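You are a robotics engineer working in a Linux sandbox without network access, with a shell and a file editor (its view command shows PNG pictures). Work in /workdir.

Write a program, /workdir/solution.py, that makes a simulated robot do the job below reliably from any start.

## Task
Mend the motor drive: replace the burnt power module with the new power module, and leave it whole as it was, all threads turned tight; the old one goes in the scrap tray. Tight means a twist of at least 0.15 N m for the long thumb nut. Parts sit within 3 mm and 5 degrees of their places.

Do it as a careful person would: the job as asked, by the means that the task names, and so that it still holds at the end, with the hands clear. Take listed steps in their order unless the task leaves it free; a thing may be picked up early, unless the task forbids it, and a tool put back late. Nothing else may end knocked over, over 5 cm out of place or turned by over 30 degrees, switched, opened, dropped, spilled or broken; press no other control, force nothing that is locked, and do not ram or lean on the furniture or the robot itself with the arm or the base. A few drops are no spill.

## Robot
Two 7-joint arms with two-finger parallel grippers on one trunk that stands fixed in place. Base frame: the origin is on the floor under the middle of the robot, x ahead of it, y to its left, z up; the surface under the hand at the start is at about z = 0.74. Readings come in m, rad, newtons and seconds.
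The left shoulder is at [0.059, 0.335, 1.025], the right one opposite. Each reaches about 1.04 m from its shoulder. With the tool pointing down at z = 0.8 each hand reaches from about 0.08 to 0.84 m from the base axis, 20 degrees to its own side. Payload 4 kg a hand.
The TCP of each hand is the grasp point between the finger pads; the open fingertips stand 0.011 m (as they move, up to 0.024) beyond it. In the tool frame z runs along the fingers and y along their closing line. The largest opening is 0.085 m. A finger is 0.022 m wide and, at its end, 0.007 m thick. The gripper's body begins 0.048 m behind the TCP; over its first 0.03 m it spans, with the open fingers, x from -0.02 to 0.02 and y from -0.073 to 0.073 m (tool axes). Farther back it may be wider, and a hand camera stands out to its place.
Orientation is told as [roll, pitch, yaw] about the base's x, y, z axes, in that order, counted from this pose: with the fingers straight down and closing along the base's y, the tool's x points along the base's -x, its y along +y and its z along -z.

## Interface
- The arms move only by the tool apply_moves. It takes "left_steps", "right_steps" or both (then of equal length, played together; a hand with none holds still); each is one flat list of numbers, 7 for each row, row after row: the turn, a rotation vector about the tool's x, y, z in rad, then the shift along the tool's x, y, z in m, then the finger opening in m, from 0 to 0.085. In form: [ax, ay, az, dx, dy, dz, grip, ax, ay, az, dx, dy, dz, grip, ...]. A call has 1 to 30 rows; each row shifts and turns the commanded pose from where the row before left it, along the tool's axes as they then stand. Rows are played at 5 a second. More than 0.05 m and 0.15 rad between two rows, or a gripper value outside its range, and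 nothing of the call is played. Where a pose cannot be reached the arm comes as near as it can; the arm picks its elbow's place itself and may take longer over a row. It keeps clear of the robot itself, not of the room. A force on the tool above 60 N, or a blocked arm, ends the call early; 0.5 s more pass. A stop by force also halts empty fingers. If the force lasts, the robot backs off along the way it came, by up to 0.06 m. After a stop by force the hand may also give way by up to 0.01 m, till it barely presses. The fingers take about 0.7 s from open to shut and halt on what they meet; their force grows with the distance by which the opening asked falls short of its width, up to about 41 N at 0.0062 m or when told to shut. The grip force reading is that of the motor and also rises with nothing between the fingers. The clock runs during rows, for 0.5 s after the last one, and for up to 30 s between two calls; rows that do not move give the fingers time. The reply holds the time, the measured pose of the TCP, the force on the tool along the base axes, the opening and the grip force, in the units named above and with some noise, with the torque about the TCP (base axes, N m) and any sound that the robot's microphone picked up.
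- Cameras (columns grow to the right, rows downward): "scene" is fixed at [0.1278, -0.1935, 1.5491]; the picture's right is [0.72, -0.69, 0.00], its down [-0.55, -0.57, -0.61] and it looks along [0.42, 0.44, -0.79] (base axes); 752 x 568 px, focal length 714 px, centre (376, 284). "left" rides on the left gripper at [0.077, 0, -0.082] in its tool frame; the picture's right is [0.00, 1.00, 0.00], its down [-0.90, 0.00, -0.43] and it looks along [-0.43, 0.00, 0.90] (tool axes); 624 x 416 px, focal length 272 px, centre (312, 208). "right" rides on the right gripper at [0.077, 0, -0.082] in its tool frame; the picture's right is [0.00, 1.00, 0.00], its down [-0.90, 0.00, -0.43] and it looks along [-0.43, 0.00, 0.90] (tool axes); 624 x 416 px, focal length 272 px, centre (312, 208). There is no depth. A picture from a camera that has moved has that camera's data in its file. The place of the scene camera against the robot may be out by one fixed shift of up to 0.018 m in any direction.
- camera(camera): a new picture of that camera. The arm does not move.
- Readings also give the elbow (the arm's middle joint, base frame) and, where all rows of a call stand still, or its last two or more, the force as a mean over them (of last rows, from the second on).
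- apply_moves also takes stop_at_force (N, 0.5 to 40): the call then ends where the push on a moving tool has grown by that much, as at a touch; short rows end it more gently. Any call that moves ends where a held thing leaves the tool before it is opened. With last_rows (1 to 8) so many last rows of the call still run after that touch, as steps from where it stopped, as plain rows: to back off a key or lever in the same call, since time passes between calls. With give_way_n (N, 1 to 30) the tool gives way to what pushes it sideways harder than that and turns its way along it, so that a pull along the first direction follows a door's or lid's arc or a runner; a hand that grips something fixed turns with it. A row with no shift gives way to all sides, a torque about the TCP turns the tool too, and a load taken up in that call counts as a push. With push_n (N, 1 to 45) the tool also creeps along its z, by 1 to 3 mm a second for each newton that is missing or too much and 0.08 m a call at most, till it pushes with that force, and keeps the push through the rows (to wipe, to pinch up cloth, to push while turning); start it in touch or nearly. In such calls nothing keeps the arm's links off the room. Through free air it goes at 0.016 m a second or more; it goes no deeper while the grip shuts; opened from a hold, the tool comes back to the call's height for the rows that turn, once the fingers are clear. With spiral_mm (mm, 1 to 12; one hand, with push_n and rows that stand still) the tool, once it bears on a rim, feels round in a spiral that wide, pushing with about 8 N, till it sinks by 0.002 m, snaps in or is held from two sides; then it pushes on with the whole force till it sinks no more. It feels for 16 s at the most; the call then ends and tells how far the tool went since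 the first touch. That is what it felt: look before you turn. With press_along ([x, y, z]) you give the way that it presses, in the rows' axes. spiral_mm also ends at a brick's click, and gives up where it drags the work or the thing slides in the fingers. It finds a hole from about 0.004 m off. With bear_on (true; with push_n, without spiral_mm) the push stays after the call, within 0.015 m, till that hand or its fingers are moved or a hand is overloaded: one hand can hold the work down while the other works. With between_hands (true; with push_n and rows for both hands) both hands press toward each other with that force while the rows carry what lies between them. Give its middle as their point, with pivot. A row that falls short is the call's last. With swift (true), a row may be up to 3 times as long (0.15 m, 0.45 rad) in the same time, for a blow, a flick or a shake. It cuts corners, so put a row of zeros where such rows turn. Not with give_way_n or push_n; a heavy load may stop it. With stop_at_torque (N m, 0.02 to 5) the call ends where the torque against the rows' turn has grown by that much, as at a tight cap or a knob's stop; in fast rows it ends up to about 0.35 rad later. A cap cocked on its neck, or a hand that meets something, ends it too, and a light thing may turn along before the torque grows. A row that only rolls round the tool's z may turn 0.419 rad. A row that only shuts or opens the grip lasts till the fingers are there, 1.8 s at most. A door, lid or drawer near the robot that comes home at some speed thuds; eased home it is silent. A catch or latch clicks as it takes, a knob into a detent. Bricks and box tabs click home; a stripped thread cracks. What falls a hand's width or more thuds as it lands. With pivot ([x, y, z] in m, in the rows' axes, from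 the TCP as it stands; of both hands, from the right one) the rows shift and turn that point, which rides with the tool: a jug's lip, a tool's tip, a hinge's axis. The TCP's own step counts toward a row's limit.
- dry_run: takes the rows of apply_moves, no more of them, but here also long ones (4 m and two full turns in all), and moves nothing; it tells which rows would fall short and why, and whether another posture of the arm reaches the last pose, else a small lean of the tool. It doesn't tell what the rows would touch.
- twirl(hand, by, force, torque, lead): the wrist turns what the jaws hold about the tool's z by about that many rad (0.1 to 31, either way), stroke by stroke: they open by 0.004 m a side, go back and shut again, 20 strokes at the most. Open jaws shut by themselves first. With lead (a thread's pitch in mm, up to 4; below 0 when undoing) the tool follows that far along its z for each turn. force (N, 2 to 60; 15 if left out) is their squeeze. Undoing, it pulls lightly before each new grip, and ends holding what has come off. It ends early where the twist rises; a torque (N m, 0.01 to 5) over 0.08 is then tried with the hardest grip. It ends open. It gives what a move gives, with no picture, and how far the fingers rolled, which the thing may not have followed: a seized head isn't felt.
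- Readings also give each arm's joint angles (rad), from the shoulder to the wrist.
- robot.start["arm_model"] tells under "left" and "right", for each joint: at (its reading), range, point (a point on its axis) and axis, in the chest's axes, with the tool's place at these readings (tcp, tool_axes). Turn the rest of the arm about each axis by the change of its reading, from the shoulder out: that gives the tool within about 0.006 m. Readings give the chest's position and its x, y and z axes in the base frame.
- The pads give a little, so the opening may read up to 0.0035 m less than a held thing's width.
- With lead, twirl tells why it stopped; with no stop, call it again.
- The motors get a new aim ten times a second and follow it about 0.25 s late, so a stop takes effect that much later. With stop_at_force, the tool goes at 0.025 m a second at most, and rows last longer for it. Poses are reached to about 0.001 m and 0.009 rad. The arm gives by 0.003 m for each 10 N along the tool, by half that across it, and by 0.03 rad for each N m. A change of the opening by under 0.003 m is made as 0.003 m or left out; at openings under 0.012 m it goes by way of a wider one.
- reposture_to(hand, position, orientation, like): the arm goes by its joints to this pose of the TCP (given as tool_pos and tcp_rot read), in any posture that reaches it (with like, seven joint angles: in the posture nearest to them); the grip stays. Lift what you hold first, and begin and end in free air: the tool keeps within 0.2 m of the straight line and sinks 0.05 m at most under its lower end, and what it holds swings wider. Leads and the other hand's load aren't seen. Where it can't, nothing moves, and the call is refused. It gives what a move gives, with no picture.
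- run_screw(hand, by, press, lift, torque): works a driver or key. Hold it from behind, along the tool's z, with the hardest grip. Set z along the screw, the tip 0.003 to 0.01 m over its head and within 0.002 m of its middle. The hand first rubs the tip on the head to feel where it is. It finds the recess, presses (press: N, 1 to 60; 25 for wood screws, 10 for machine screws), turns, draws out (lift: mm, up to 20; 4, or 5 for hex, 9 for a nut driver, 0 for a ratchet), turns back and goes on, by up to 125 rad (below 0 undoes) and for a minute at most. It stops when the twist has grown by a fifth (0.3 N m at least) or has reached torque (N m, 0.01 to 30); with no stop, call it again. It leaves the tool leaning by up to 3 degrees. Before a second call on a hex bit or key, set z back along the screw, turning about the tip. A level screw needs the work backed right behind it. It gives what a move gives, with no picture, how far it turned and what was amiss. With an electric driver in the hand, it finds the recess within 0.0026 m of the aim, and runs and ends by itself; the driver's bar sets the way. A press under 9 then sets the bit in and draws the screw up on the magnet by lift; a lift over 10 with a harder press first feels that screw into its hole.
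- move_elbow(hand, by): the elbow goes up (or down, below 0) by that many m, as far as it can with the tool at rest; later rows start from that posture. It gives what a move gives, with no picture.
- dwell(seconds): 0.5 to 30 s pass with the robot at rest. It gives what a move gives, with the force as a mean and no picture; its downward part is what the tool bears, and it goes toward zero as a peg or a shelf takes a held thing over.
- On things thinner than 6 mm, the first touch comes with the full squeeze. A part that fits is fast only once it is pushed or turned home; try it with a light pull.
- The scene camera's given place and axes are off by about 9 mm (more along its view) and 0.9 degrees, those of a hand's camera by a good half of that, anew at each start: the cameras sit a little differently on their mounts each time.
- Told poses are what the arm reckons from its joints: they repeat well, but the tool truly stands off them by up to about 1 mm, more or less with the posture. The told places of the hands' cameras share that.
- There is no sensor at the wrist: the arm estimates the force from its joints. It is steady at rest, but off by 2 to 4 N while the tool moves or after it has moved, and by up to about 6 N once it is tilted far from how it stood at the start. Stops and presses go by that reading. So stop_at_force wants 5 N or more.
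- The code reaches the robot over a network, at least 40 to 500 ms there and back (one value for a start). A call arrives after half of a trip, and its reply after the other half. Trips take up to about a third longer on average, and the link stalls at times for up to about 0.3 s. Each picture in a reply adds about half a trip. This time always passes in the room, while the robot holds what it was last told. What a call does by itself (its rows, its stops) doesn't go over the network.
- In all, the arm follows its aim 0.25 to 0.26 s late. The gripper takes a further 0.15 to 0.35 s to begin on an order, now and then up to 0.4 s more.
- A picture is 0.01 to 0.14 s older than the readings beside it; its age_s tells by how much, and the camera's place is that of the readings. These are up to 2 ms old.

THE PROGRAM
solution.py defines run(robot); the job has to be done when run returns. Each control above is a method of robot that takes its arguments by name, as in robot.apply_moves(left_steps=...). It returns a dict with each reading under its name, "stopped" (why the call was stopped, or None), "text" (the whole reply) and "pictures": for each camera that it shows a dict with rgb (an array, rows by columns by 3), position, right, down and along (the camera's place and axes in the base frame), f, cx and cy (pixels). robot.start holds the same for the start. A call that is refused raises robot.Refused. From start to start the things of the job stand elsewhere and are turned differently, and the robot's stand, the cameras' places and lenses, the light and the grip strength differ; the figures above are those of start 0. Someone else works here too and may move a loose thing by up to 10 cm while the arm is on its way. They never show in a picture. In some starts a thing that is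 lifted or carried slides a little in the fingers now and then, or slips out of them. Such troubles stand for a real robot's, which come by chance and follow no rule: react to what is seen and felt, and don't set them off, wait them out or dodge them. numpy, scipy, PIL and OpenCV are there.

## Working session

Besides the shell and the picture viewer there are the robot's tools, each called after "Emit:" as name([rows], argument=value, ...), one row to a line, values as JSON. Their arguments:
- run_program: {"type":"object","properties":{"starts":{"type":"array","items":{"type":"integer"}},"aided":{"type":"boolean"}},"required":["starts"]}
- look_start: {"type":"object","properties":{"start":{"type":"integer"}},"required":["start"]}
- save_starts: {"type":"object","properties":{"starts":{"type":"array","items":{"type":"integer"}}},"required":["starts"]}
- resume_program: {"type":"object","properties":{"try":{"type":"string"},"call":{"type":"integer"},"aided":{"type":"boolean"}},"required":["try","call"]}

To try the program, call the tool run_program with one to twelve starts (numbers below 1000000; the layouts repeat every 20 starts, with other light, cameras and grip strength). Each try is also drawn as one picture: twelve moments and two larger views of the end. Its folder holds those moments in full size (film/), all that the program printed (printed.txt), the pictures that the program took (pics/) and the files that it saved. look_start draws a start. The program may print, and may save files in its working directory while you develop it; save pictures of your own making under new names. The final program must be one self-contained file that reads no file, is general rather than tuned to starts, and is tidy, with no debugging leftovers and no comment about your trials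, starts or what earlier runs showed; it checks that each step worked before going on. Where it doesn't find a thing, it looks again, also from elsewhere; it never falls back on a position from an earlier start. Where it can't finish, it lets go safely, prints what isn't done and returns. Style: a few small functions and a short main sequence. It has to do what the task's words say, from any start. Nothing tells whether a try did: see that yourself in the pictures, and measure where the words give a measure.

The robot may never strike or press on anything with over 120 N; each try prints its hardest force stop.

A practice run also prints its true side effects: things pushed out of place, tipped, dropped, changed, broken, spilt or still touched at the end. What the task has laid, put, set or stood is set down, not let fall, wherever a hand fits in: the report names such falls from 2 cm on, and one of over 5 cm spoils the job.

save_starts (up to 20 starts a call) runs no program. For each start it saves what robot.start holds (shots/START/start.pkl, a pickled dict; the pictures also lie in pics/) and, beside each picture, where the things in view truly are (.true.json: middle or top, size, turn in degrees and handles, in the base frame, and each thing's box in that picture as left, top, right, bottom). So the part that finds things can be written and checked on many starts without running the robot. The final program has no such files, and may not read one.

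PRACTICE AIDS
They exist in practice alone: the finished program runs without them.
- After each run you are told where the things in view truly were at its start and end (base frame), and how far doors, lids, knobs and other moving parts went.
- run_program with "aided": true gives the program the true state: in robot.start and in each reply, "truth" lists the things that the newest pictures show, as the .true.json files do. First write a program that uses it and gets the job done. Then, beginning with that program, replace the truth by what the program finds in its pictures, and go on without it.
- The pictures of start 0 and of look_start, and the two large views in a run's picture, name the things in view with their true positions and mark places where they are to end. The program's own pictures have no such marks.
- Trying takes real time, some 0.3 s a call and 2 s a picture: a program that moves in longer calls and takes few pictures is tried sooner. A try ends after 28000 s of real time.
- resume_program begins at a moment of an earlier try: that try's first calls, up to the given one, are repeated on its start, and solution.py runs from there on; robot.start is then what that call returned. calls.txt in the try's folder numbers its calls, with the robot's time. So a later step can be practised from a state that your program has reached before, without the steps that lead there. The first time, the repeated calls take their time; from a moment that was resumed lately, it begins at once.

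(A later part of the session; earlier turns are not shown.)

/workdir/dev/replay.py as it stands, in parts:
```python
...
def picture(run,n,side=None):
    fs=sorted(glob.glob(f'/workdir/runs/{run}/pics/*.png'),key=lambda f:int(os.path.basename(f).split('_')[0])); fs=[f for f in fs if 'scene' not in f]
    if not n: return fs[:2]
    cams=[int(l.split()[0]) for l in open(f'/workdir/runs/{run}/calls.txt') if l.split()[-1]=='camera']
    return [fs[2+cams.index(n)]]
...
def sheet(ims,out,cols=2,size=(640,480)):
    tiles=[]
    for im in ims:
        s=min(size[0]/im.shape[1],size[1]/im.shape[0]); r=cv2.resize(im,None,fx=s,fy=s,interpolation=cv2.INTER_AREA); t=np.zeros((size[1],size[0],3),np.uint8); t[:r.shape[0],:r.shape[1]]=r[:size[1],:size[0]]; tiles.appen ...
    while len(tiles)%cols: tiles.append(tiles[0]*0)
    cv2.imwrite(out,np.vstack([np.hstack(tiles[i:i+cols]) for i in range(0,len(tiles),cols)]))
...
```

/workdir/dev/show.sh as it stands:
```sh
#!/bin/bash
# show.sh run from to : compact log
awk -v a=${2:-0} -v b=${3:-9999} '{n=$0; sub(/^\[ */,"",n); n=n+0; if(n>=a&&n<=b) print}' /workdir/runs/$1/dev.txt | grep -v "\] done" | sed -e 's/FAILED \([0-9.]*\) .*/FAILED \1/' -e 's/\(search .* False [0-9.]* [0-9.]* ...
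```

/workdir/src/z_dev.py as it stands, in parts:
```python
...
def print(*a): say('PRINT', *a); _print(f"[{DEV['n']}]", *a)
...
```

Emit:
run_program(starts=[1,5,6,7,8,9,10,11,12,13], aided=true)

```text
start 1: the program ran to its end; ended at 1562 s after 456 calls; force stops 0; side effects: none; picture: runs/013_start1/film.png
truly, at the start (base frame, m): motor drive base middle [0.643, -0.081, 0.764], turned -142.0 degrees; new power module middle [0.498, -0.183, 0.749], turned -85.0 degrees; module cooler middle [0.643, -0.081, 0.788], turned -142.0 degrees; long thumb nut middle [0.677, -0.054, 0.796], turned -142.0 degrees; long thumb nut middle [0.608, -0.109, 0.796], turned -142.0 degrees; burnt power module middle [0.643, -0.081, 0.764], turned -142.0 degrees; scrap top [0.383, 0.062, 0.744], turned 166.0 degrees; scrap tray middle [0.383, 0.062, 0.754], turned 166.0 degrees; radio module middle [0.53, 0.375, 0.749], turned -90.0 degrees; yellow patch plug middle [0.573, -0.388, 0.746], turned -90.0 degrees; clip-in fan middle [0.6, 0.365, 0.749], turned -90.0 degrees; yellow patch lead middle [0.464, -0.412, 0.743]; yellow patch plug middle [0.573, -0.436, 0.746], turned -90.0 degrees; four-pole plug middle [0.525, 0.435, 0.751], turned -90.0 degrees; three-pole plug middle [0.59, 0.435, 0.751], turned -90.0 degrees; red patch plug middle [0.573, -0.492, 0.746], turned -90.0 degrees
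truly, at the end (base frame, m): motor drive base middle [0.642, -0.082, 0.764], turned -142.0 degrees; module cooler middle [0.643, -0.082, 0.788], turned -142.0 degrees; long thumb nut middle [0.677, -0.055, 0.797], turned -95.0 degrees; long thumb nut middle [0.607, -0.109, 0.796], turned 96.0 degrees; burnt power module middle [0.384, 0.061, 0.753], turned -14.0 degrees; scrap top [0.383, 0.062, 0.744], turned 166.0 degrees; red patch lead middle [0.464, -0.516, 0.743]; yellow patch lead middle [0.464, -0.412, 0.743]; four-pole plug middle [0.525, 0.435, 0.751], turned -90.0 degrees; radio module middle [0.53, 0.375, 0.749], turned -90.0 degrees; red patch plug middle [0.573, -0.492, 0.746], turned -90.0 degrees; yellow patch plug middle [0.573, -0.436, 0.746], turned -90.0 degrees; node chassis middle [0.55, 0.56, 0.761], turned -90.0 degrees; red patch plug middle [0.573, -0.54, 0.746], turned -90.0 degrees; three-pole plug middle [0.59, 0.435, 0.751], turned -90.0 degrees; yellow patch plug middle [0.573, -0.388, 0.746], turned -90.0 degrees
[331] Trying again: the cooler does not sit in its place.
[390] Trying again: the cooler does not sit in its place.
[395] Trying again: the cooler is not where it was.
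[400] Trying again: the cooler is not where it was.
[405] Trying again: the cooler is not where it was.
[412] Trying again: the cooler is not where it was.
[420] Trying again: the cooler is not where it was.
[429] Trying again: the cooler was met too early.
[435] Trying again: the cooler is not where it was.
[443] Trying again: the cooler was met too early.
[449] Trying again: the cooler is not where it was.
[454] Trying again: the cooler is not where it was.
[454] Not done: ['put back the cooler and tighten its nuts']

start 5: the program ran to its end; ended at 1276 s after 357 calls; force stops 0; side effects: none; picture: runs/013_start5/film.png
truly, at the start (base frame, m): motor drive base middle [0.61, -0.017, 0.764], turned -113.0 degrees; new power module middle [0.481, -0.153, 0.749], turned -103.0 degrees; module cooler middle [0.61, -0.017, 0.788], turned -113.0 degrees; long thumb nut middle [0.627, 0.023, 0.796], turned -113.0 degrees; long thumb nut middle [0.593, -0.058, 0.796], turned -113.0 degrees; burnt power module middle [0.61, -0.017, 0.764], turned -113.0 degrees; scrap top [0.557, 0.231, 0.744], turned -88.0 degrees; yellow patch plug middle [0.573, -0.338, 0.746], turned -90.0 degrees; yellow patch lead middle [0.464, -0.362, 0.743]; yellow patch plug middle [0.573, -0.386, 0.746], turned -90.0 degrees; scrap tray middle [0.557, 0.231, 0.754], turned -88.0 degrees; red patch plug middle [0.573, -0.442, 0.746], turned -90.0 degrees; red patch lead middle [0.464, -0.466, 0.743]; radio module middle [0.53, 0.425, 0.749], turned -90.0 degrees; red patch plug middle [0.573, -0.49, 0.746], turned -90.0 degrees; clip-in fan middle [0.6, 0.415, 0.749], turned -90.0 degrees
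truly, at the end (base frame, m): motor drive base middle [0.608, -0.017, 0.764], turned -119.0 degrees; new power module middle [0.607, -0.017, 0.764], turned -119.0 degrees; module cooler middle [0.607, -0.017, 0.788], turned -118.0 degrees; long thumb nut middle [0.587, -0.056, 0.797], turned -26.0 degrees; long thumb nut middle [0.629, 0.021, 0.796], turned -13.0 degrees; burnt power module middle [0.558, 0.233, 0.753], turned -88.0 degrees; scrap top [0.557, 0.231, 0.744], turned -88.0 degrees; red patch lead middle [0.464, -0.466, 0.743]; four-pole plug middle [0.525, 0.485, 0.751], turned -90.0 degrees; radio module middle [0.53, 0.425, 0.749], turned -90.0 degrees; yellow patch lead middle [0.464, -0.362, 0.743]; red patch plug middle [0.573, -0.49, 0.746], turned -90.0 degrees; red patch plug middle [0.573, -0.442, 0.746], turned -90.0 degrees; green patch plug middle [0.573, -0.544, 0.746], turned -90.0 degrees; three-pole plug middle [0.59, 0.485, 0.751], turned -90.0 degrees; yellow patch plug middle [0.573, -0.386, 0.746], turned -90.0 degrees
[355] Not done: []

start 6: the program ran to its end; ended at 1166 s after 327 calls; force stops 0; side effects: none; picture: runs/013_start6/film.png
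truly, at the start (base frame, m): motor drive base middle [0.414, -0.033, 0.764], turned -42.0 degrees; new power module middle [0.454, -0.172, 0.749], turned -65.0 degrees; module cooler middle [0.414, -0.033, 0.788], turned -42.0 degrees; long thumb nut middle [0.381, -0.003, 0.796], turned -42.0 degrees; long thumb nut middle [0.447, -0.062, 0.796], turned -42.0 degrees; burnt power module middle [0.414, -0.033, 0.764], turned -42.0 degrees; scrap top [0.503, 0.17, 0.744], turned -79.0 degrees; scrap tray middle [0.503, 0.17, 0.754], turned -79.0 degrees; radio module middle [0.53, 0.425, 0.749], turned -90.0 degrees; clip-in fan middle [0.6, 0.415, 0.749], turned -90.0 degrees; yellow patch lead middle [0.464, -0.362, 0.743]; yellow patch plug middle [0.573, -0.338, 0.746], turned -90.0 degrees; four-pole plug middle [0.525, 0.485, 0.751], turned -90.0 degrees; three-pole plug middle [0.59, 0.485, 0.751], turned -90.0 degrees; yellow patch plug middle [0.573, -0.386, 0.746], turned -90.0 degrees; stub antenna middle [0.645, 0.507, 0.772], turned 90.0 degrees
truly, at the end (base frame, m): motor drive base middle [0.413, -0.033, 0.764], turned -43.0 degrees; new power module middle [0.413, -0.033, 0.764], turned -43.0 degrees; module cooler middle [0.414, -0.034, 0.788], turned -43.0 degrees; long thumb nut middle [0.381, -0.003, 0.797], turned -99.0 degrees; long thumb nut middle [0.446, -0.063, 0.796], turned -154.0 degrees; burnt power module middle [0.503, 0.169, 0.753], turned 101.0 degrees; scrap top [0.503, 0.17, 0.744], turned -79.0 degrees; red patch lead middle [0.464, -0.466, 0.743]; yellow patch lead middle [0.464, -0.362, 0.743]; red patch plug middle [0.573, -0.49, 0.746], turned -90.0 degrees; red patch plug middle [0.573, -0.442, 0.746], turned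 -90.0 degrees; green patch plug middle [0.573, -0.544, 0.746], turned -90.0 degrees; yellow patch plug middle [0.573, -0.386, 0.746], turned -90.0 degrees; yellow patch plug middle [0.573, -0.338, 0.746], turned -90.0 degrees; scrap tray middle [0.503, 0.17, 0.754], turned -79.0 degrees
[325] Stopped: a thumb nut does not get tight.
[325] Not done: ['put back the cooler and tighten its nuts']

start 7: the program ran to its end; ended at 1164 s after 315 calls; force stops 0; side effects: none; picture: runs/013_start7/film.png
truly, at the start (base frame, m): motor drive base middle [0.516, 0.028, 0.764], turned -41.0 degrees; new power module middle [0.631, -0.123, 0.749], turned -66.0 degrees; module cooler middle [0.516, 0.028, 0.788], turned -41.0 degrees; long thumb nut middle [0.483, 0.058, 0.796], turned -41.0 degrees; long thumb nut middle [0.549, -0.001, 0.796], turned -41.0 degrees; burnt power module middle [0.516, 0.028, 0.764], turned -41.0 degrees; scrap top [0.536, 0.252, 0.744], turned -86.0 degrees; scrap tray middle [0.536, 0.252, 0.754], turned -86.0 degrees; clip-in fan middle [0.6, 0.465, 0.749], turned -90.0 degrees; radio module middle [0.53, 0.475, 0.749], turned -90.0 degrees; yellow patch plug middle [0.573, -0.288, 0.746], turned -90.0 degrees; three-pole plug middle [0.59, 0.535, 0.751], turned -90.0 degrees; four-pole plug middle [0.525, 0.535, 0.751], turned -90.0 degrees; stub antenna middle [0.645, 0.557, 0.772], turned 90.0 degrees; yellow patch lead middle [0.463, -0.312, 0.743]; yellow patch plug middle [0.573, -0.336, 0.746], turned -90.0 degrees
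truly, at the end (base frame, m): motor drive base middle [0.515, 0.027, 0.764], turned -42.0 degrees; module cooler middle [0.515, 0.027, 0.788], turned -41.0 degrees; long thumb nut middle [0.482, 0.056, 0.797], turned -174.0 degrees; long thumb nut middle [0.547, -0.002, 0.796], turned 155.0 degrees; burnt power module middle [0.536, 0.251, 0.753], turned 94.0 degrees; scrap top [0.536, 0.252, 0.744], turned -86.0 degrees; red patch lead middle [0.464, -0.416, 0.743]; radio module middle [0.53, 0.475, 0.749], turned -90.0 degrees; four-pole plug middle [0.525, 0.535, 0.751], turned -90.0 degrees; green patch plug middle [0.573, -0.494, 0.746], turned -90.0 degrees; red patch plug middle [0.573, -0.44, 0.746], turned -90.0 degrees; three-pole plug middle [0.59, 0.535, 0.751], turned -90.0 degrees; red patch plug middle [0.573, -0.392, 0.746], turned -90.0 degrees; clip-in fan middle [0.6, 0.465, 0.749], turned -90.0 degrees; yellow patch lead middle [0.463, -0.312, 0.743]; yellow patch plug middle [0.573, -0.336, 0.746], turned -90.0 degrees
[313] Stopped: a thumb nut does not get tight.
[313] Not done: ['put back the cooler and tighten its nuts']

start 8: the program ran to its end; ended at 1401 s after 458 calls; force stops 0; side effects: none; picture: runs/013_start8/film.png
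truly, at the start (base frame, m): motor drive base middle [0.6, -0.106, 0.764], turned -141.0 degrees; new power module middle [0.487, -0.253, 0.749], turned -100.0 degrees; module cooler middle [0.6, -0.106, 0.788], turned -141.0 degrees; long thumb nut middle [0.634, -0.079, 0.796], turned -141.0 degrees; long thumb nut middle [0.566, -0.134, 0.796], turned -141.0 degrees; burnt power module middle [0.6, -0.106, 0.764], turned -141.0 degrees; scrap top [0.454, 0.112, 0.744], turned -57.0 degrees; scrap tray middle [0.454, 0.112, 0.754], turned -57.0 degrees; yellow patch plug middle [0.573, -0.438, 0.746], turned -90.0 degrees; yellow patch lead middle [0.464, -0.462, 0.743]; yellow patch plug middle [0.573, -0.486, 0.746], turned -90.0 degrees; radio module middle [0.53, 0.325, 0.749], turned -90.0 degrees; clip-in fan middle [0.6, 0.315, 0.749], turned -90.0 degrees; red patch plug middle [0.573, -0.542, 0.746], turned -90.0 degrees; four-pole plug middle [0.525, 0.385, 0.751], turned -90.0 degrees
truly, at the end (base frame, m): motor drive base middle [0.6, -0.106, 0.764], turned -140.0 degrees; new power module middle [0.6, -0.106, 0.764], turned -140.0 degrees; module cooler middle [0.6, -0.106, 0.788], turned -140.0 degrees; long thumb nut middle [0.633, -0.078, 0.797], turned -179.0 degrees; long thumb nut middle [0.566, -0.135, 0.796], turned 75.0 degrees; burnt power module middle [0.456, 0.11, 0.753], turned -57.0 degrees; scrap top [0.454, 0.112, 0.744], turned -57.0 degrees; yellow patch lead middle [0.464, -0.462, 0.743]; red patch lead middle [0.464, -0.566, 0.743]; four-pole plug middle [0.525, 0.385, 0.751], turned -90.0 degrees; node chassis middle [0.55, 0.51, 0.761], turned -90.0 degrees; yellow patch plug middle [0.573, -0.486, 0.746], turned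 -90.0 degrees; yellow patch plug middle [0.573, -0.438, 0.746], turned -90.0 degrees; red patch plug middle [0.573, -0.542, 0.746], turned -90.0 degrees; radio module middle [0.53, 0.325, 0.749], turned -90.0 degrees; three-pole plug middle [0.59, 0.385, 0.751], turned -90.0 degrees
[134] Trying again: the burnt power module does not sit in its place.
[144] Trying again: the burnt power module is not where it was.
[154] Trying again: the burnt power module is not where it was.
[164] Trying again: the burnt power module is not where it was.
[174] Trying again: the burnt power module is not where it was.
[184] Trying again: the burnt power module is not where it was.
[194] Trying again: the burnt power module is not where it was.
[204] Trying again: the burnt power module is not where it was.
[214] Trying again: the burnt power module is not where it was.
[224] Trying again: the burnt power module is not where it was.
[234] Trying again: the burnt power module is not where it was.
[456] Stopped: a thumb nut does not get tight.
[456] Not done: ['put back the cooler and tighten its nuts']

start 9: the program ran to its end; ended at 1201 s after 333 calls; force stops 0; side effects: none; picture: runs/013_start9/film.png
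truly, at the start (base frame, m): motor drive base middle [0.612, 0.071, 0.764], turned -122.0 degrees; new power module middle [0.486, -0.085, 0.749], turned -84.0 degrees; module cooler middle [0.612, 0.071, 0.788], turned -122.0 degrees; long thumb nut middle [0.635, 0.108, 0.796], turned -122.0 degrees; long thumb nut middle [0.588, 0.034, 0.796], turned -122.0 degrees; burnt power module middle [0.612, 0.071, 0.764], turned -122.0 degrees; scrap top [0.424, 0.088, 0.744], turned -101.0 degrees; scrap tray middle [0.424, 0.088, 0.754], turned -101.0 degrees; yellow patch lead middle [0.463, -0.262, 0.743]; yellow patch plug middle [0.572, -0.238, 0.746], turned -90.0 degrees; radio module middle [0.531, 0.525, 0.749], turned -90.0 degrees; clip-in fan middle [0.601, 0.515, 0.749], turned -90.0 degrees; yellow patch plug middle [0.572, -0.286, 0.746], turned -90.0 degrees; red patch lead middle [0.463, -0.366, 0.743]; red patch plug middle [0.572, -0.342, 0.746], turned -90.0 degrees; motor drive leaflet middle [0.849, 0.102, 0.873], turned -102.0 degrees
truly, at the end (base frame, m): motor drive base middle [0.611, 0.071, 0.764], turned -122.0 degrees; new power module middle [0.611, 0.071, 0.764], turned -122.0 degrees; module cooler middle [0.612, 0.071, 0.788], turned -122.0 degrees; long thumb nut middle [0.635, 0.108, 0.798], turned -26.0 degrees; long thumb nut middle [0.588, 0.034, 0.796], turned 83.0 degrees; burnt power module middle [0.423, 0.089, 0.753], turned 79.0 degrees; scrap top [0.424, 0.088, 0.744], turned -101.0 degrees; radio module middle [0.531, 0.525, 0.749], turned -90.0 degrees; red patch lead middle [0.463, -0.366, 0.743]; four-pole plug middle [0.526, 0.585, 0.751], turned -90.0 degrees; green patch plug middle [0.573, -0.444, 0.746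], turned -90.0 degrees; red patch plug middle [0.572, -0.39, 0.746], turned -90.0 degrees; clip-in fan middle [0.601, 0.515, 0.749], turned -90.0 degrees; three-pole plug middle [0.591, 0.585, 0.751], turned -90.0 degrees; red patch plug middle [0.572, -0.342, 0.746], turned -90.0 degrees; yellow patch lead middle [0.463, -0.262, 0.743]
[131] Trying again: the new power module is not where it was.
[331] Stopped: a thumb nut does not get tight.
[331] Not done: ['put back the cooler and tighten its nuts']

start 10: the program ran to its end; ended at 1411 s after 408 calls; force stops 0; side effects: none; picture: runs/013_start10/film.png
truly, at the start (base frame, m): motor drive base middle [0.479, 0.161, 0.764], turned -96.0 degrees; new power module middle [0.522, -0.096, 0.749], turned -86.0 degrees; module cooler middle [0.479, 0.161, 0.788], turned -96.0 degrees; long thumb nut middle [0.483, 0.204, 0.796], turned -96.0 degrees; long thumb nut middle [0.474, 0.117, 0.796], turned -96.0 degrees; burnt power module middle [0.479, 0.161, 0.764], turned -96.0 degrees; scrap top [0.632, 0.168, 0.744], turned -97.0 degrees; radio module middle [0.581, 0.425, 0.749], turned -90.0 degrees; yellow patch plug middle [0.622, -0.338, 0.746], turned -90.0 degrees; four-pole plug middle [0.576, 0.485, 0.751], turned -90.0 degrees; yellow patch lead middle [0.513, -0.362, 0.743]; clip-in fan middle [0.651, 0.415, 0.749], turned -90.0 degrees; three-pole plug middle [0.641, 0.485, 0.751], turned -90.0 degrees; yellow patch plug middle [0.622, -0.386, 0.746], turned -90.0 degrees; stub antenna middle [0.696, 0.507, 0.772], turned 90.0 degrees; scrap tray middle [0.632, 0.168, 0.754], turned -97.0 degrees
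truly, at the end (base frame, m): motor drive base middle [0.477, 0.161, 0.764], turned -101.0 degrees; new power module middle [0.478, 0.161, 0.764], turned -101.0 degrees; module cooler middle [0.477, 0.161, 0.788], turned -101.0 degrees; long thumb nut middle [0.485, 0.204, 0.797], turned 84.0 degrees; long thumb nut middle [0.469, 0.118, 0.796], turned -20.0 degrees; burnt power module middle [0.632, 0.169, 0.753], turned -97.0 degrees; scrap top [0.632, 0.168, 0.744], turned -97.0 degrees; red patch lead middle [0.513, -0.466, 0.743]; four-pole plug middle [0.576, 0.485, 0.751], turned -90.0 degrees; yellow patch lead middle [0.513, -0.362, 0.743]; radio module middle [0.581, 0.425, 0.749], turned -90.0 degrees; red patch plug middle [0.622, -0.442, 0.746], turned -90.0 degrees; three-pole plug middle [0.641, 0.485, 0.751], turned -90.0 degrees; yellow patch plug middle [0.622, -0.386, 0.746], turned -90.0 degrees; node chassis middle [0.6, 0.61, 0.761], turned -90.0 degrees; clip-in fan middle [0.651, 0.415, 0.749], turned -90.0 degrees
[406] Not done: []

start 11: the program ran to its end; ended at 1008 s after 259 calls; force stops 0; side effects: none; picture: runs/013_start11/film.png
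truly, at the start (base frame, m): motor drive base middle [0.399, 0.015, 0.764], turned -95.0 degrees; new power module middle [0.503, -0.195, 0.749], turned -80.0 degrees; module cooler middle [0.399, 0.015, 0.788], turned -95.0 degrees; long thumb nut middle [0.403, 0.059, 0.796], turned -95.0 degrees; long thumb nut middle [0.396, -0.029, 0.796], turned -95.0 degrees; burnt power module middle [0.399, 0.015, 0.764], turned -95.0 degrees; scrap top [0.438, 0.229, 0.744], turned -119.0 degrees; scrap tray middle [0.438, 0.229, 0.754], turned -119.0 degrees; radio module middle [0.48, 0.425, 0.749], turned -90.0 degrees; clip-in fan middle [0.55, 0.415, 0.749], turned -90.0 degrees; four-pole plug middle [0.475, 0.485, 0.751], turned -90.0 degrees; three-pole plug middle [0.54, 0.485, 0.751], turned -90.0 degrees; stub antenna middle [0.595, 0.507, 0.772], turned 90.0 degrees; motor drive leaflet middle [0.781, 0.137, 0.873], turned -98.0 degrees; yellow patch plug middle [0.523, -0.338, 0.746], turned -90.0 degrees; yellow patch lead middle [0.414, -0.362, 0.743]
truly, at the end (base frame, m): motor drive base middle [0.4, 0.015, 0.764], turned -95.0 degrees; new power module middle [0.4, 0.015, 0.764], turned -95.0 degrees; module cooler middle [0.4, 0.016, 0.788], turned -95.0 degrees; long thumb nut middle [0.404, 0.059, 0.798], turned 25.0 degrees; long thumb nut middle [0.336, 0.167, 0.75], turned -64.0 degrees; burnt power module middle [0.439, 0.229, 0.753], turned -119.0 degrees; scrap top [0.438, 0.229, 0.744], turned -119.0 degrees; four-pole plug middle [0.475, 0.485, 0.751], turned -90.0 degrees; red patch lead middle [0.414, -0.466, 0.743]; radio module middle [0.48, 0.425, 0.749], turned -90.0 degrees; red patch plug middle [0.523, -0.49, 0.746], turned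 -90.0 degrees; red patch plug middle [0.523, -0.442, 0.746], turned -90.0 degrees; three-pole plug middle [0.54, 0.485, 0.751], turned -90.0 degrees; green patch plug middle [0.523, -0.544, 0.746], turned -90.0 degrees; yellow patch lead middle [0.414, -0.362, 0.743]; yellow patch plug middle [0.523, -0.386, 0.746], turned -90.0 degrees
[224] Trying again: the thumb nut is not where it was.
[258] Stopped: the thumb nut is nowhere to be seen.
[258] Not done: ['put back the cooler and tighten its nuts']

start 12: the program ran to its end; ended at 568 s after 87 calls; force stops 0; side effects: none; picture: runs/013_start12/film.png
truly, at the start (base frame, m): motor drive base middle [0.501, 0.122, 0.764], turned -103.0 degrees; new power module middle [0.56, -0.036, 0.749], turned -76.0 degrees; module cooler middle [0.501, 0.122, 0.788], turned -103.0 degrees; long thumb nut middle [0.511, 0.164, 0.796], turned -103.0 degrees; long thumb nut middle [0.491, 0.079, 0.796], turned -103.0 degrees; burnt power module middle [0.501, 0.122, 0.764], turned -103.0 degrees; scrap top [0.699, 0.251, 0.744], turned -69.0 degrees; yellow patch lead middle [0.563, -0.312, 0.743]; yellow patch plug middle [0.673, -0.288, 0.746], turned -90.0 degrees; yellow patch plug middle [0.673, -0.336, 0.746], turned -90.0 degrees; red patch lead middle [0.564, -0.416, 0.743]; red patch plug middle [0.673, -0.392, 0.746], turned -90.0 degrees; radio module middle [0.63, 0.475, 0.749], turned -90.0 degrees; scrap tray middle [0.699, 0.251, 0.754], turned -69.0 degrees; red patch plug middle [0.673, -0.44, 0.746], turned -90.0 degrees; four-pole plug middle [0.625, 0.535, 0.751], turned -90.0 degrees
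truly, at the end (base frame, m): motor drive base middle [0.5, 0.122, 0.764], turned -103.0 degrees; new power module middle [0.56, -0.036, 0.749], turned -76.0 degrees; long thumb nut middle [0.461, -0.03, 0.757], turned 53.0 degrees; long thumb nut middle [0.485, -0.115, 0.757], turned 53.0 degrees; red patch lead middle [0.564, -0.416, 0.743]; yellow patch lead middle [0.563, -0.312, 0.743]; clip-in fan middle [0.7, 0.465, 0.749], turned -90.0 degrees; yellow patch plug middle [0.673, -0.288, 0.746], turned -90.0 degrees; scrap tray middle [0.699, 0.251, 0.754], turned -69.0 degrees
[85] Stopped: there is no room on the bench for the cooler.
[85] Not done: ['scrap the burnt module', 'put in the new module', 'put back the cooler and tighten its nuts']

start 13: the program ran to its end; ended at 1190 s after 329 calls; force stops 0; side effects: none; picture: runs/013_start13/film.png
truly, at the start (base frame, m): motor drive base middle [0.539, -0.026, 0.764], turned -88.0 degrees; new power module middle [0.457, -0.189, 0.749], turned -89.0 degrees; module cooler middle [0.539, -0.026, 0.788], turned -88.0 degrees; long thumb nut middle [0.537, 0.018, 0.796], turned -88.0 degrees; long thumb nut middle [0.54, -0.07, 0.796], turned -88.0 degrees; burnt power module middle [0.539, -0.026, 0.764], turned -88.0 degrees; scrap top [0.356, 0.033, 0.744], turned 97.0 degrees; yellow patch plug middle [0.523, -0.388, 0.746], turned -90.0 degrees; yellow patch lead middle [0.414, -0.412, 0.743]; yellow patch plug middle [0.523, -0.436, 0.746], turned -90.0 degrees; scrap tray middle [0.356, 0.033, 0.754], turned 97.0 degrees; red patch plug middle [0.523, -0.492, 0.746], turned -90.0 degrees; red patch lead middle [0.414, -0.516, 0.743]; red patch plug middle [0.523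, -0.54, 0.746], turned -90.0 degrees; radio module middle [0.48, 0.375, 0.749], turned -90.0 degrees; clip-in fan middle [0.55, 0.365, 0.749], turned -90.0 degrees
truly, at the end (base frame, m): motor drive base middle [0.539, -0.027, 0.764], turned -88.0 degrees; module cooler middle [0.538, -0.028, 0.788], turned -88.0 degrees; burnt power module middle [0.356, 0.032, 0.753], turned 97.0 degrees; scrap top [0.356, 0.033, 0.744], turned 97.0 degrees; four-pole plug middle [0.475, 0.435, 0.751], turned -90.0 degrees; red patch lead middle [0.414, -0.516, 0.743]; yellow patch lead middle [0.414, -0.412, 0.743]; red patch plug middle [0.523, -0.492, 0.746], turned -90.0 degrees; yellow patch plug middle [0.523, -0.436, 0.746], turned -90.0 degrees; radio module middle [0.48, 0.375, 0.749], turned -90.0 degrees; red patch plug middle [0.523, -0.54, 0.746], turned -90.0 degrees; node chassis middle [0.5, 0.56, 0.761], turned -90.0 degrees; three-pole plug middle [0.54, 0.435, 0.751], turned -90.0 degrees; yellow patch plug middle [0.523, -0.388, 0.746], turned -90.0 degrees; stub antenna middle [0.595, 0.457, 0.772], turned 90.0 degrees; green patch plug middle [0.523, -0.594, 0.746], turned -90.0 degrees
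[219] Trying again: the thumb nut slipped out of the fingers.
[327] Stopped: a thumb nut does not get tight.
[327] Not done: ['put back the cooler and tighten its nuts']
```

```bash
cd /workdir
for s in 5 6 7 9; do echo "== $s"; grep -E "push|TWIST|twirl .*'by': 14" runs/013_start$s/dev.txt | awk '/push/{for(i=1;i<=NF;i++){if($i=="push"){z=$(i+1)};if($i=="Tz")t=$(i+1);if($i=="Fz")f=$(i+1);if($i=="w"){w=$(i+1);g=$(i+2)}}; printf "%s/%s ",t,f; if(!z0)z0=z; next} /TWIST/{print "=> "$NF,"z",z0,z,"w",w,g; z0=0; next} {sub(/.*q \[[^]]*\]/,""); print "   twirl" substr($0,1,90)}'; done
```

```text
== 5
   twirl the twist at the wrist rose to the torque asked for fingers rolled: 9.669 / strokes: 6
0.24/2.9 0.17/4.7 0.05/3.0 0.28/3.9 0.27/5.5 0.24/5.2 => 0.21 z 0.8299 0.8286 w 0.0232 16.5
   twirl the twist at the wrist rose to the torque asked for fingers rolled: 1.885 / strokes: 3
0.0/3.8 0.33/2.6 0.32/3.5 0.31/3.9 0.28/4.8 0.19/3.5 => 0.28 z 0.8301 0.8282 w 0.0248 18.9
   twirl the twist at the wrist rose to the torque asked for fingers rolled: 0.401 / strokes: 2
0.26/4.6 0.13/4.8 0.23/5.4 0.11/4.4 0.35/3.4 0.22/4.4 => 0.23 z 0.8298 0.829 w 0.0236 18.9
0.1/2.2 0.32/4.6 0.35/3.2 0.28/3.4 0.26/3.8 0.31/3.2 => 0.3 z 0.8298 0.8273 w 0.0248 19.4
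== 6
   twirl the twist at the wrist rose to the torque asked for fingers rolled: 7.54 / strokes: 5
0.14/4.1 0.13/4.9 0.11/4.6 0.18/2.9 0.1/4.1 0.15/2.6 => 0.14 z 0.8303 0.8282 w 0.0249 19.0
   twirl the twist at the wrist rose to the torque asked for fingers rolled: 0.035 / strokes: 2
0.23/4.3 0.25/3.8 0.27/4.8 0.15/2.2 0.14/2.7 0.1/4.0 => 0.16 z 0.8305 0.8291 w 0.0249 22.4
   twirl the twist at the wrist rose to the torque asked for fingers rolled: 0.314 / strokes: 2
0.11/2.5 0.17/5.0 0.16/4.8 0.16/4.9 0.06/2.6 0.1/5.2 => 0.12 z 0.8309 0.8298 w 0.0249 20.4
   twirl the twist at the wrist rose to the torque asked for fingers rolled: 0.262 / strokes: 2
== 7
   twirl the twist at the wrist rose to the torque asked for fingers rolled: 10.175 / strokes: 6
0.11/6.0 0.19/3.1 0.24/4.7 0.13/4.2 -0.06/5.8 -0.01/4.1 => 0.08 z 0.8302 0.8295 w 0.0248 16.4
   twirl the twist at the wrist rose to the torque asked for fingers rolled: 0.035 / strokes: 2
0.3/2.2 0.24/4.8 0.16/4.5 0.07/5.5 0.09/3.2 -0.01/5.6 => 0.08 z 0.8294 0.8282 w 0.0248 16.4
   twirl the twist at the wrist rose to the torque asked for fingers rolled: 0.314 / strokes: 2
0.4/4.5 0.39/4.4 0.28/3.8 0.13/3.5 0.06/4.7 0.11/4.9 => 0.15 z 0.8302 0.829 w 0.0248 17.7
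   twirl the twist at the wrist rose to the torque asked for fingers rolled: 0.017 / strokes: 2
== 9
   twirl the twist at the wrist rose to the torque asked for fingers rolled: 10.105 / strokes: 5
0.08/4.4 0.07/4.1 0.11/4.0 -0.12/4.0 0.05/4.1 -0.04/4.5 => 0.0 z 0.8301 0.8285 w 0.0244 17.7
   twirl the twist at the wrist rose to the torque asked for fingers rolled: 0.035 / strokes: 2
0.12/3.6 0.04/4.5 0.07/4.0 0.03/5.3 0.03/4.0 -0.05/4.4 => 0.02 z 0.8303 0.8286 w 0.0244 20.2
   twirl the twist at the wrist rose to the torque asked for fingers rolled: 0.192 / strokes: 2
0.12/3.0 0.11/5.2 0.14/2.3 -0.11/3.4 0.01/3.3 0.0/5.9 => 0.01 z 0.8301 0.8283 w 0.0248 19.2
   twirl the twist at the wrist rose to the torque asked for fingers rolled: 0.297 / strokes: 2
```

```bash
cd /workdir && F='s/(left hand): force.*//;s/(right hand): force.*//;s/ q \[[^]]*\]//;s/ F \[[^]]*\]//'; echo "== 1"; dev/show.sh 013_start1 328 336 | sed "$F"; dev/show.sh 013_start1 388 396 | sed "$F"; echo "== 8";  dev/show.sh 013_start8 126 138| sed "$F"; dev/show.sh 013_start8 232 250| sed "$F"; echo "== 11"; grep -E "thumb" runs/013_start11/dev.txt | grep -v -E "done|STEP|search" | head -14 | cut -c1-130; grep "done" runs/013_start11/dev.txt | sed -e 's/\] done.*| \(long thu[^|]*| long thu[^|]*\).*/\1/' | cut -c1-130 | head -9; echo "== 13"; dev/show.sh 013_start13 212 230 260| sed "$F"
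```

```text
== 1
[331 1357.5] f drv 0.64 err [-0.9 0.7 -0. ] yaw 0.4 tilt 0.0/0
[331 1357.5] f cooler 0.61 err [-1.1 -0.3 -6.2] yaw 0.7 tilt 4.0/0
[331 1357.5] PRINT Trying again: the cooler does not sit in its place.
[331 1357.5] STEP recover []
[333 1361.5] search cooler False 0.62 1.1s
[335 1367.3] search cooler True 0.50 0.0s err [-0.9 -0.3 -0.4] yaw 0.4 tilt 0.0/0
[335 1367.3] STEP tighten ['thumb nut']
[390 1453.0] f drv 0.65 err [-0.8 0.5 -0. ] yaw 0.5 tilt 0.0/0
[390 1453.0] f cooler 0.61 err [-1.9 0.6 -6.2] yaw 0.8 tilt 3.9/0
[390 1453.0] PRINT Trying again: the cooler does not sit in its place.
[390 1453.0] STEP recover []
[392 1457.0] search cooler True 0.62 1.3s err [ 7.2 8.6 -34. ] yaw 178.5 tilt 0.0/0
[392 1457.0] STEP install ['cooler', 'drv']
[395 1462.7] f cooler FAILED 0.31
[395 1462.7] PRINT Trying again: the cooler is not where it was.
[395 1462.7] STEP recover []
== 8
[127 637.3] f burnt pm 0.58 err [ 0.4 0.5 -0.1] yaw 0.3 tilt 0.4/0 held [ 0.3 -0. -26.9] lean 0.1
[127 637.3] f scrap tray 0.67 err [-0.2 1.4 0. ] yaw 0.0 tilt 0.0/0
[129 639.5] f burnt pm 0.57 err [-0.6 0.1 0.2] yaw 0.1 tilt 0.2/0 held [ 0.2 0. -26.5] lean 0.1
[129 639.5] f scrap tray 0.61 err [ 1.1 -1.3 0. ] yaw 0.3 tilt 0.0/0
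[130 642.6] am right [0.4535, 0.1141, 0.7715] [0.004, -0.005, -0.997] w 0.0367 stopped in row 8 
[131 642.6] f burnt pm 0.52 err [-0.4 0.6 0.3] yaw -0.2 tilt 0.2/0 held [ 0.1 -0. -26.4] lean 0.1
[134 645.8] f scrap tray 0.56 err [ 1. -0.9 0. ] yaw 0.2 tilt 0.0/0
[134 645.8] f burnt pm 0.62 err [-0.3 1. 1. ] yaw 0.2 tilt 1.3/0
[134 645.8] PRINT Trying again: the burnt pm does not sit in its place.
[134 645.8] STEP recover []
[137 650.8] search burnt pm True 0.60 0.9s err [-0.9 -0.3 -3.5] yaw 0.5 tilt 0.0/0
[137 650.8] STEP install ['burnt pm', 'scrap tray']
[232 787.6] f burnt pm 0.40 err [ 0.6 -0.6 -3.5] yaw -0.1 tilt 0.0/0
[234 790.2] f burnt pm FAILED 0.33
[234 790.2] PRINT Trying again: the burnt pm is not where it was.
[234 790.2] STEP recover []
[237 795.2] search burnt pm True 0.60 1.0s err [-1. -0.1 -3.5] yaw 0.4 tilt 0.0/0
[237 795.2] STEP install ['burnt pm', 'scrap tray']
[240 800.4] f burnt pm 0.54 err [ 0.5 -0.6 -3.5] yaw 0.8 tilt 0.0/0
[242 802.2] f burnt pm 0.39 err [ 0.7 -0.6 -3.5] yaw -0.1 tilt 0.0/0
[244 805.0] f burnt pm 0.36 err [ 2.6 -1.9 -3.5] yaw -0.2 tilt 0.0/0
[248 809.5] f burnt pm 0.60 err [-0.3 0.3 0.4] yaw -0.4 tilt 0.1/0 held [ -4.2 0. -22.5] lean 0.4
[250 811.1] f burnt pm 0.58 err [-0.2 0.6 0.4] yaw 0.1 tilt 0.1/0 held [ -4.2 0. -22.4] lean 0.4
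[250 811.1] f scrap tray 0.62 err [ 1. -1. 0.] yaw 0.3 tilt 0.0/0
== 11
[ 46  321.6]      follow thumb nut 0.47 err [ 0.5  0.8 -0.4] tilt 0.4/0 held [ -0.1  -0.3 -46.3] lean -0.0
[ 49  328.6]      follow thumb nut 0.55 err [-0.1 -0.8 -1.1] tilt 0.1/1 held [ -0.   -0.3 -46.6] lean -0.0
[ 51  331.2]      follow thumb nut 0.55 err [-0.8  0.3 -1. ] tilt 0.1/1 held [ -0.2  -0.3 -46.4] lean -0.0
[ 53  334.8]      follow thumb nut 0.54 err [-0.5  0.1 -0.3] tilt 0.1/1 held [ -0.4  -0.3 -46.1] lean -0.0
[ 56  338.3]      follow thumb nut 0.59 err [-0.2  0.8 -0.1] tilt 0.4/0
[ 74  569.9]      follow thumb nut 0.47 err [-0.2 -1.5  1.3] tilt 0.7/0 held [ -1.4  -0.4 -43.8] lean 0.0
[ 76  576.2]      follow thumb nut 0.49 err [-0.3 -1.1 -1.7] tilt 0.3/1 held [  0.5  -0.3 -46.5] lean 0.0
[ 78  578.6]      follow thumb nut 0.50 err [-0.3 -1.1 -0.7] tilt 0.3/1 held [  0.5  -0.3 -46.5] lean 0.0
[ 80  582.1]      follow thumb nut 0.48 err [-0.5 -0.8 -0.7] tilt 0.3/1 held [  0.1  -0.3 -46. ] lean 0.0
[ 83  585.9]      follow thumb nut 0.59 err [-0.6 -0.3 -1.3] tilt 0.2/0
[180  737.3]      follow thumb nut 0.60 err [-0.4  0.6 -0. ] tilt 0.1/0
[182  739.4]      follow thumb nut 0.59 err [-0.3  0.5 -0. ] tilt 0.1/0
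[184  742.7]      follow thumb nut 0.58 err [-0.2  0.4 -0. ] tilt 0.1/0
[188  748.1]      follow thumb nut 0.55 err [-0.6  0.  -1.2] tilt 0.1/0 held [ -0.2  -0.3 -45.8] lean -0.0
[  2   21.7long thu [0.403, 0.059, 0.796] y-95 t0 | long thu [0.396, -0.029, 0.796] y-95 t0 
[ 56  338.3long thu [0.521, 0.001, 0.757] y-95 t0 | long thu [0.396, -0.029, 0.796] y-95 t0 
[ 83  585.9long thu [0.521, 0.001, 0.757] y-95 t0 | long thu [0.285, 0.091, 0.757] y-97 t0 
[104  617.5long thu [0.521, 0.001, 0.757] y-95 t0 | long thu [0.285, 0.091, 0.757] y-97 t0 
[126  654.2long thu [0.521, 0.001, 0.757] y-95 t0 | long thu [0.285, 0.091, 0.757] y-97 t0 
[153  697.9long thu [0.521, 0.001, 0.757] y-95 t0 | long thu [0.285, 0.091, 0.757] y-97 t0 
[176  731.6long thu [0.521, 0.001, 0.757] y-95 t0 | long thu [0.285, 0.091, 0.757] y-97 t0 
[202  766.6long thu [0.403, 0.059, 0.801] y-97 t0 | long thu [0.285, 0.091, 0.757] y-97 t0 
[217  907.1long thu [0.404, 0.059, 0.798] y25 t0 | long thu [0.285, 0.091, 0.757] y-97 t0 
== 13
[212 839.0] f thumb nut 0.64 err [-0.8 0.8 -0. ] tilt 0.0/0
[214 840.6] f thumb nut 0.63 err [-0.9 0.9 -0. ] tilt 0.0/0
[216 843.3] f thumb nut 0.61 err [-0.8 0.7 -0. ] tilt 0.0/0
[219 848.1] am right [0.5148, 0.1252, 0.8633] [0.002, 0.003, -1.525] w 0.0 stopped in row 5 (right hand): the held thing left the tool; the commanded pose is now the measured one 
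[219 848.1] PRINT Trying again: the thumb nut slipped out of the fingers.
[219 848.1] STEP recover []
[222 851.1] search thumb nut True 0.65 0.7s err [-0.4 0.4 0. ] tilt 0.0/0
[222 851.1] STEP install ['thumb nut', 'drv']
[225 854.6] f thumb nut 0.64 err [-0. 0.4 0. ] tilt 0.0/0
[227 856.2] f thumb nut 0.64 err [-0.2 0.2 0. ] tilt 0.0/0
[229 858.8] f thumb nut 0.62 err [-0.1 0.5 0. ] tilt 0.0/0
```

```bash
cd /workdir && grep -E "^\[22[0-9] " runs/013_start11/dev.txt | sed -e 's/motor dr.*| \(long thu[^|]*| long thu[^|]*\).*/\1/' | cut -c1-200; cd dev; python - <<'E'
from replay import *
ims=[cv2.imread(picture('013_start11',n)[0]) for n in (222,224,227,229) if f'\n{n} ' in open('/workdir/runs/013_start11/calls.txt').read() and [l for l in open('/workdir/runs/013_start11/calls.txt') if l.startswith(f'{n} ') and 'camera' in l]]
print(len(ims)); sheet(ims,'/workdir/tmp/r.png',2,(624,416))
E
sed -n 217,228p /workdir/runs/013_start11/calls.txt | tr '\n' ';'
```

```text
[222  919.0]      follow thumb nut 0.61 err [-0.5  0.5 -0. ] tilt 0.3/0
[223  921.2]    apply_moves right  [0.2848, 0.0917, 0.8194] [-0.002, 0.002, -1.648] F [-1.3, 1.4, 0.6] w 0.0449 q [ 1.   0.7 -0.2  1.7  0.2  0.8  0.3]  heard: thud
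[224  921.2]      follow thumb nut FAILED 0.00 long thu [0.404, 0.059, 0.798] y25 t0 | long thu [0.336, 0.167, 0.75] y-64 t74 
[224  921.2] PRINT Trying again: the thumb nut is not where it was.
[224  921.2] STEP recover []
[227  925.3]      search thumb nut False 0.17 0.6s long thu [0.404, 0.059, 0.798] y25 t0 | long thu [0.336, 0.167, 0.75] y-64 t74 
[229  930.1]      search thumb nut False 0.18 0.7s long thu [0.404, 0.059, 0.798] y25 t0 | long thu [0.336, 0.167, 0.75] y-64 t74 
4
217 907.5 s camera;218 909.5 s apply_moves;219 911.0 s apply_moves;220 918.0 s apply_moves;221 919.0 s apply_moves;222 919.4 s camera;223 921.2 s apply_moves;224 921.7 s camera;225 923.6 s apply_moves;226 925.3 s apply_moves;227 925.6 s camera;228 930.1 s apply_moves;
```

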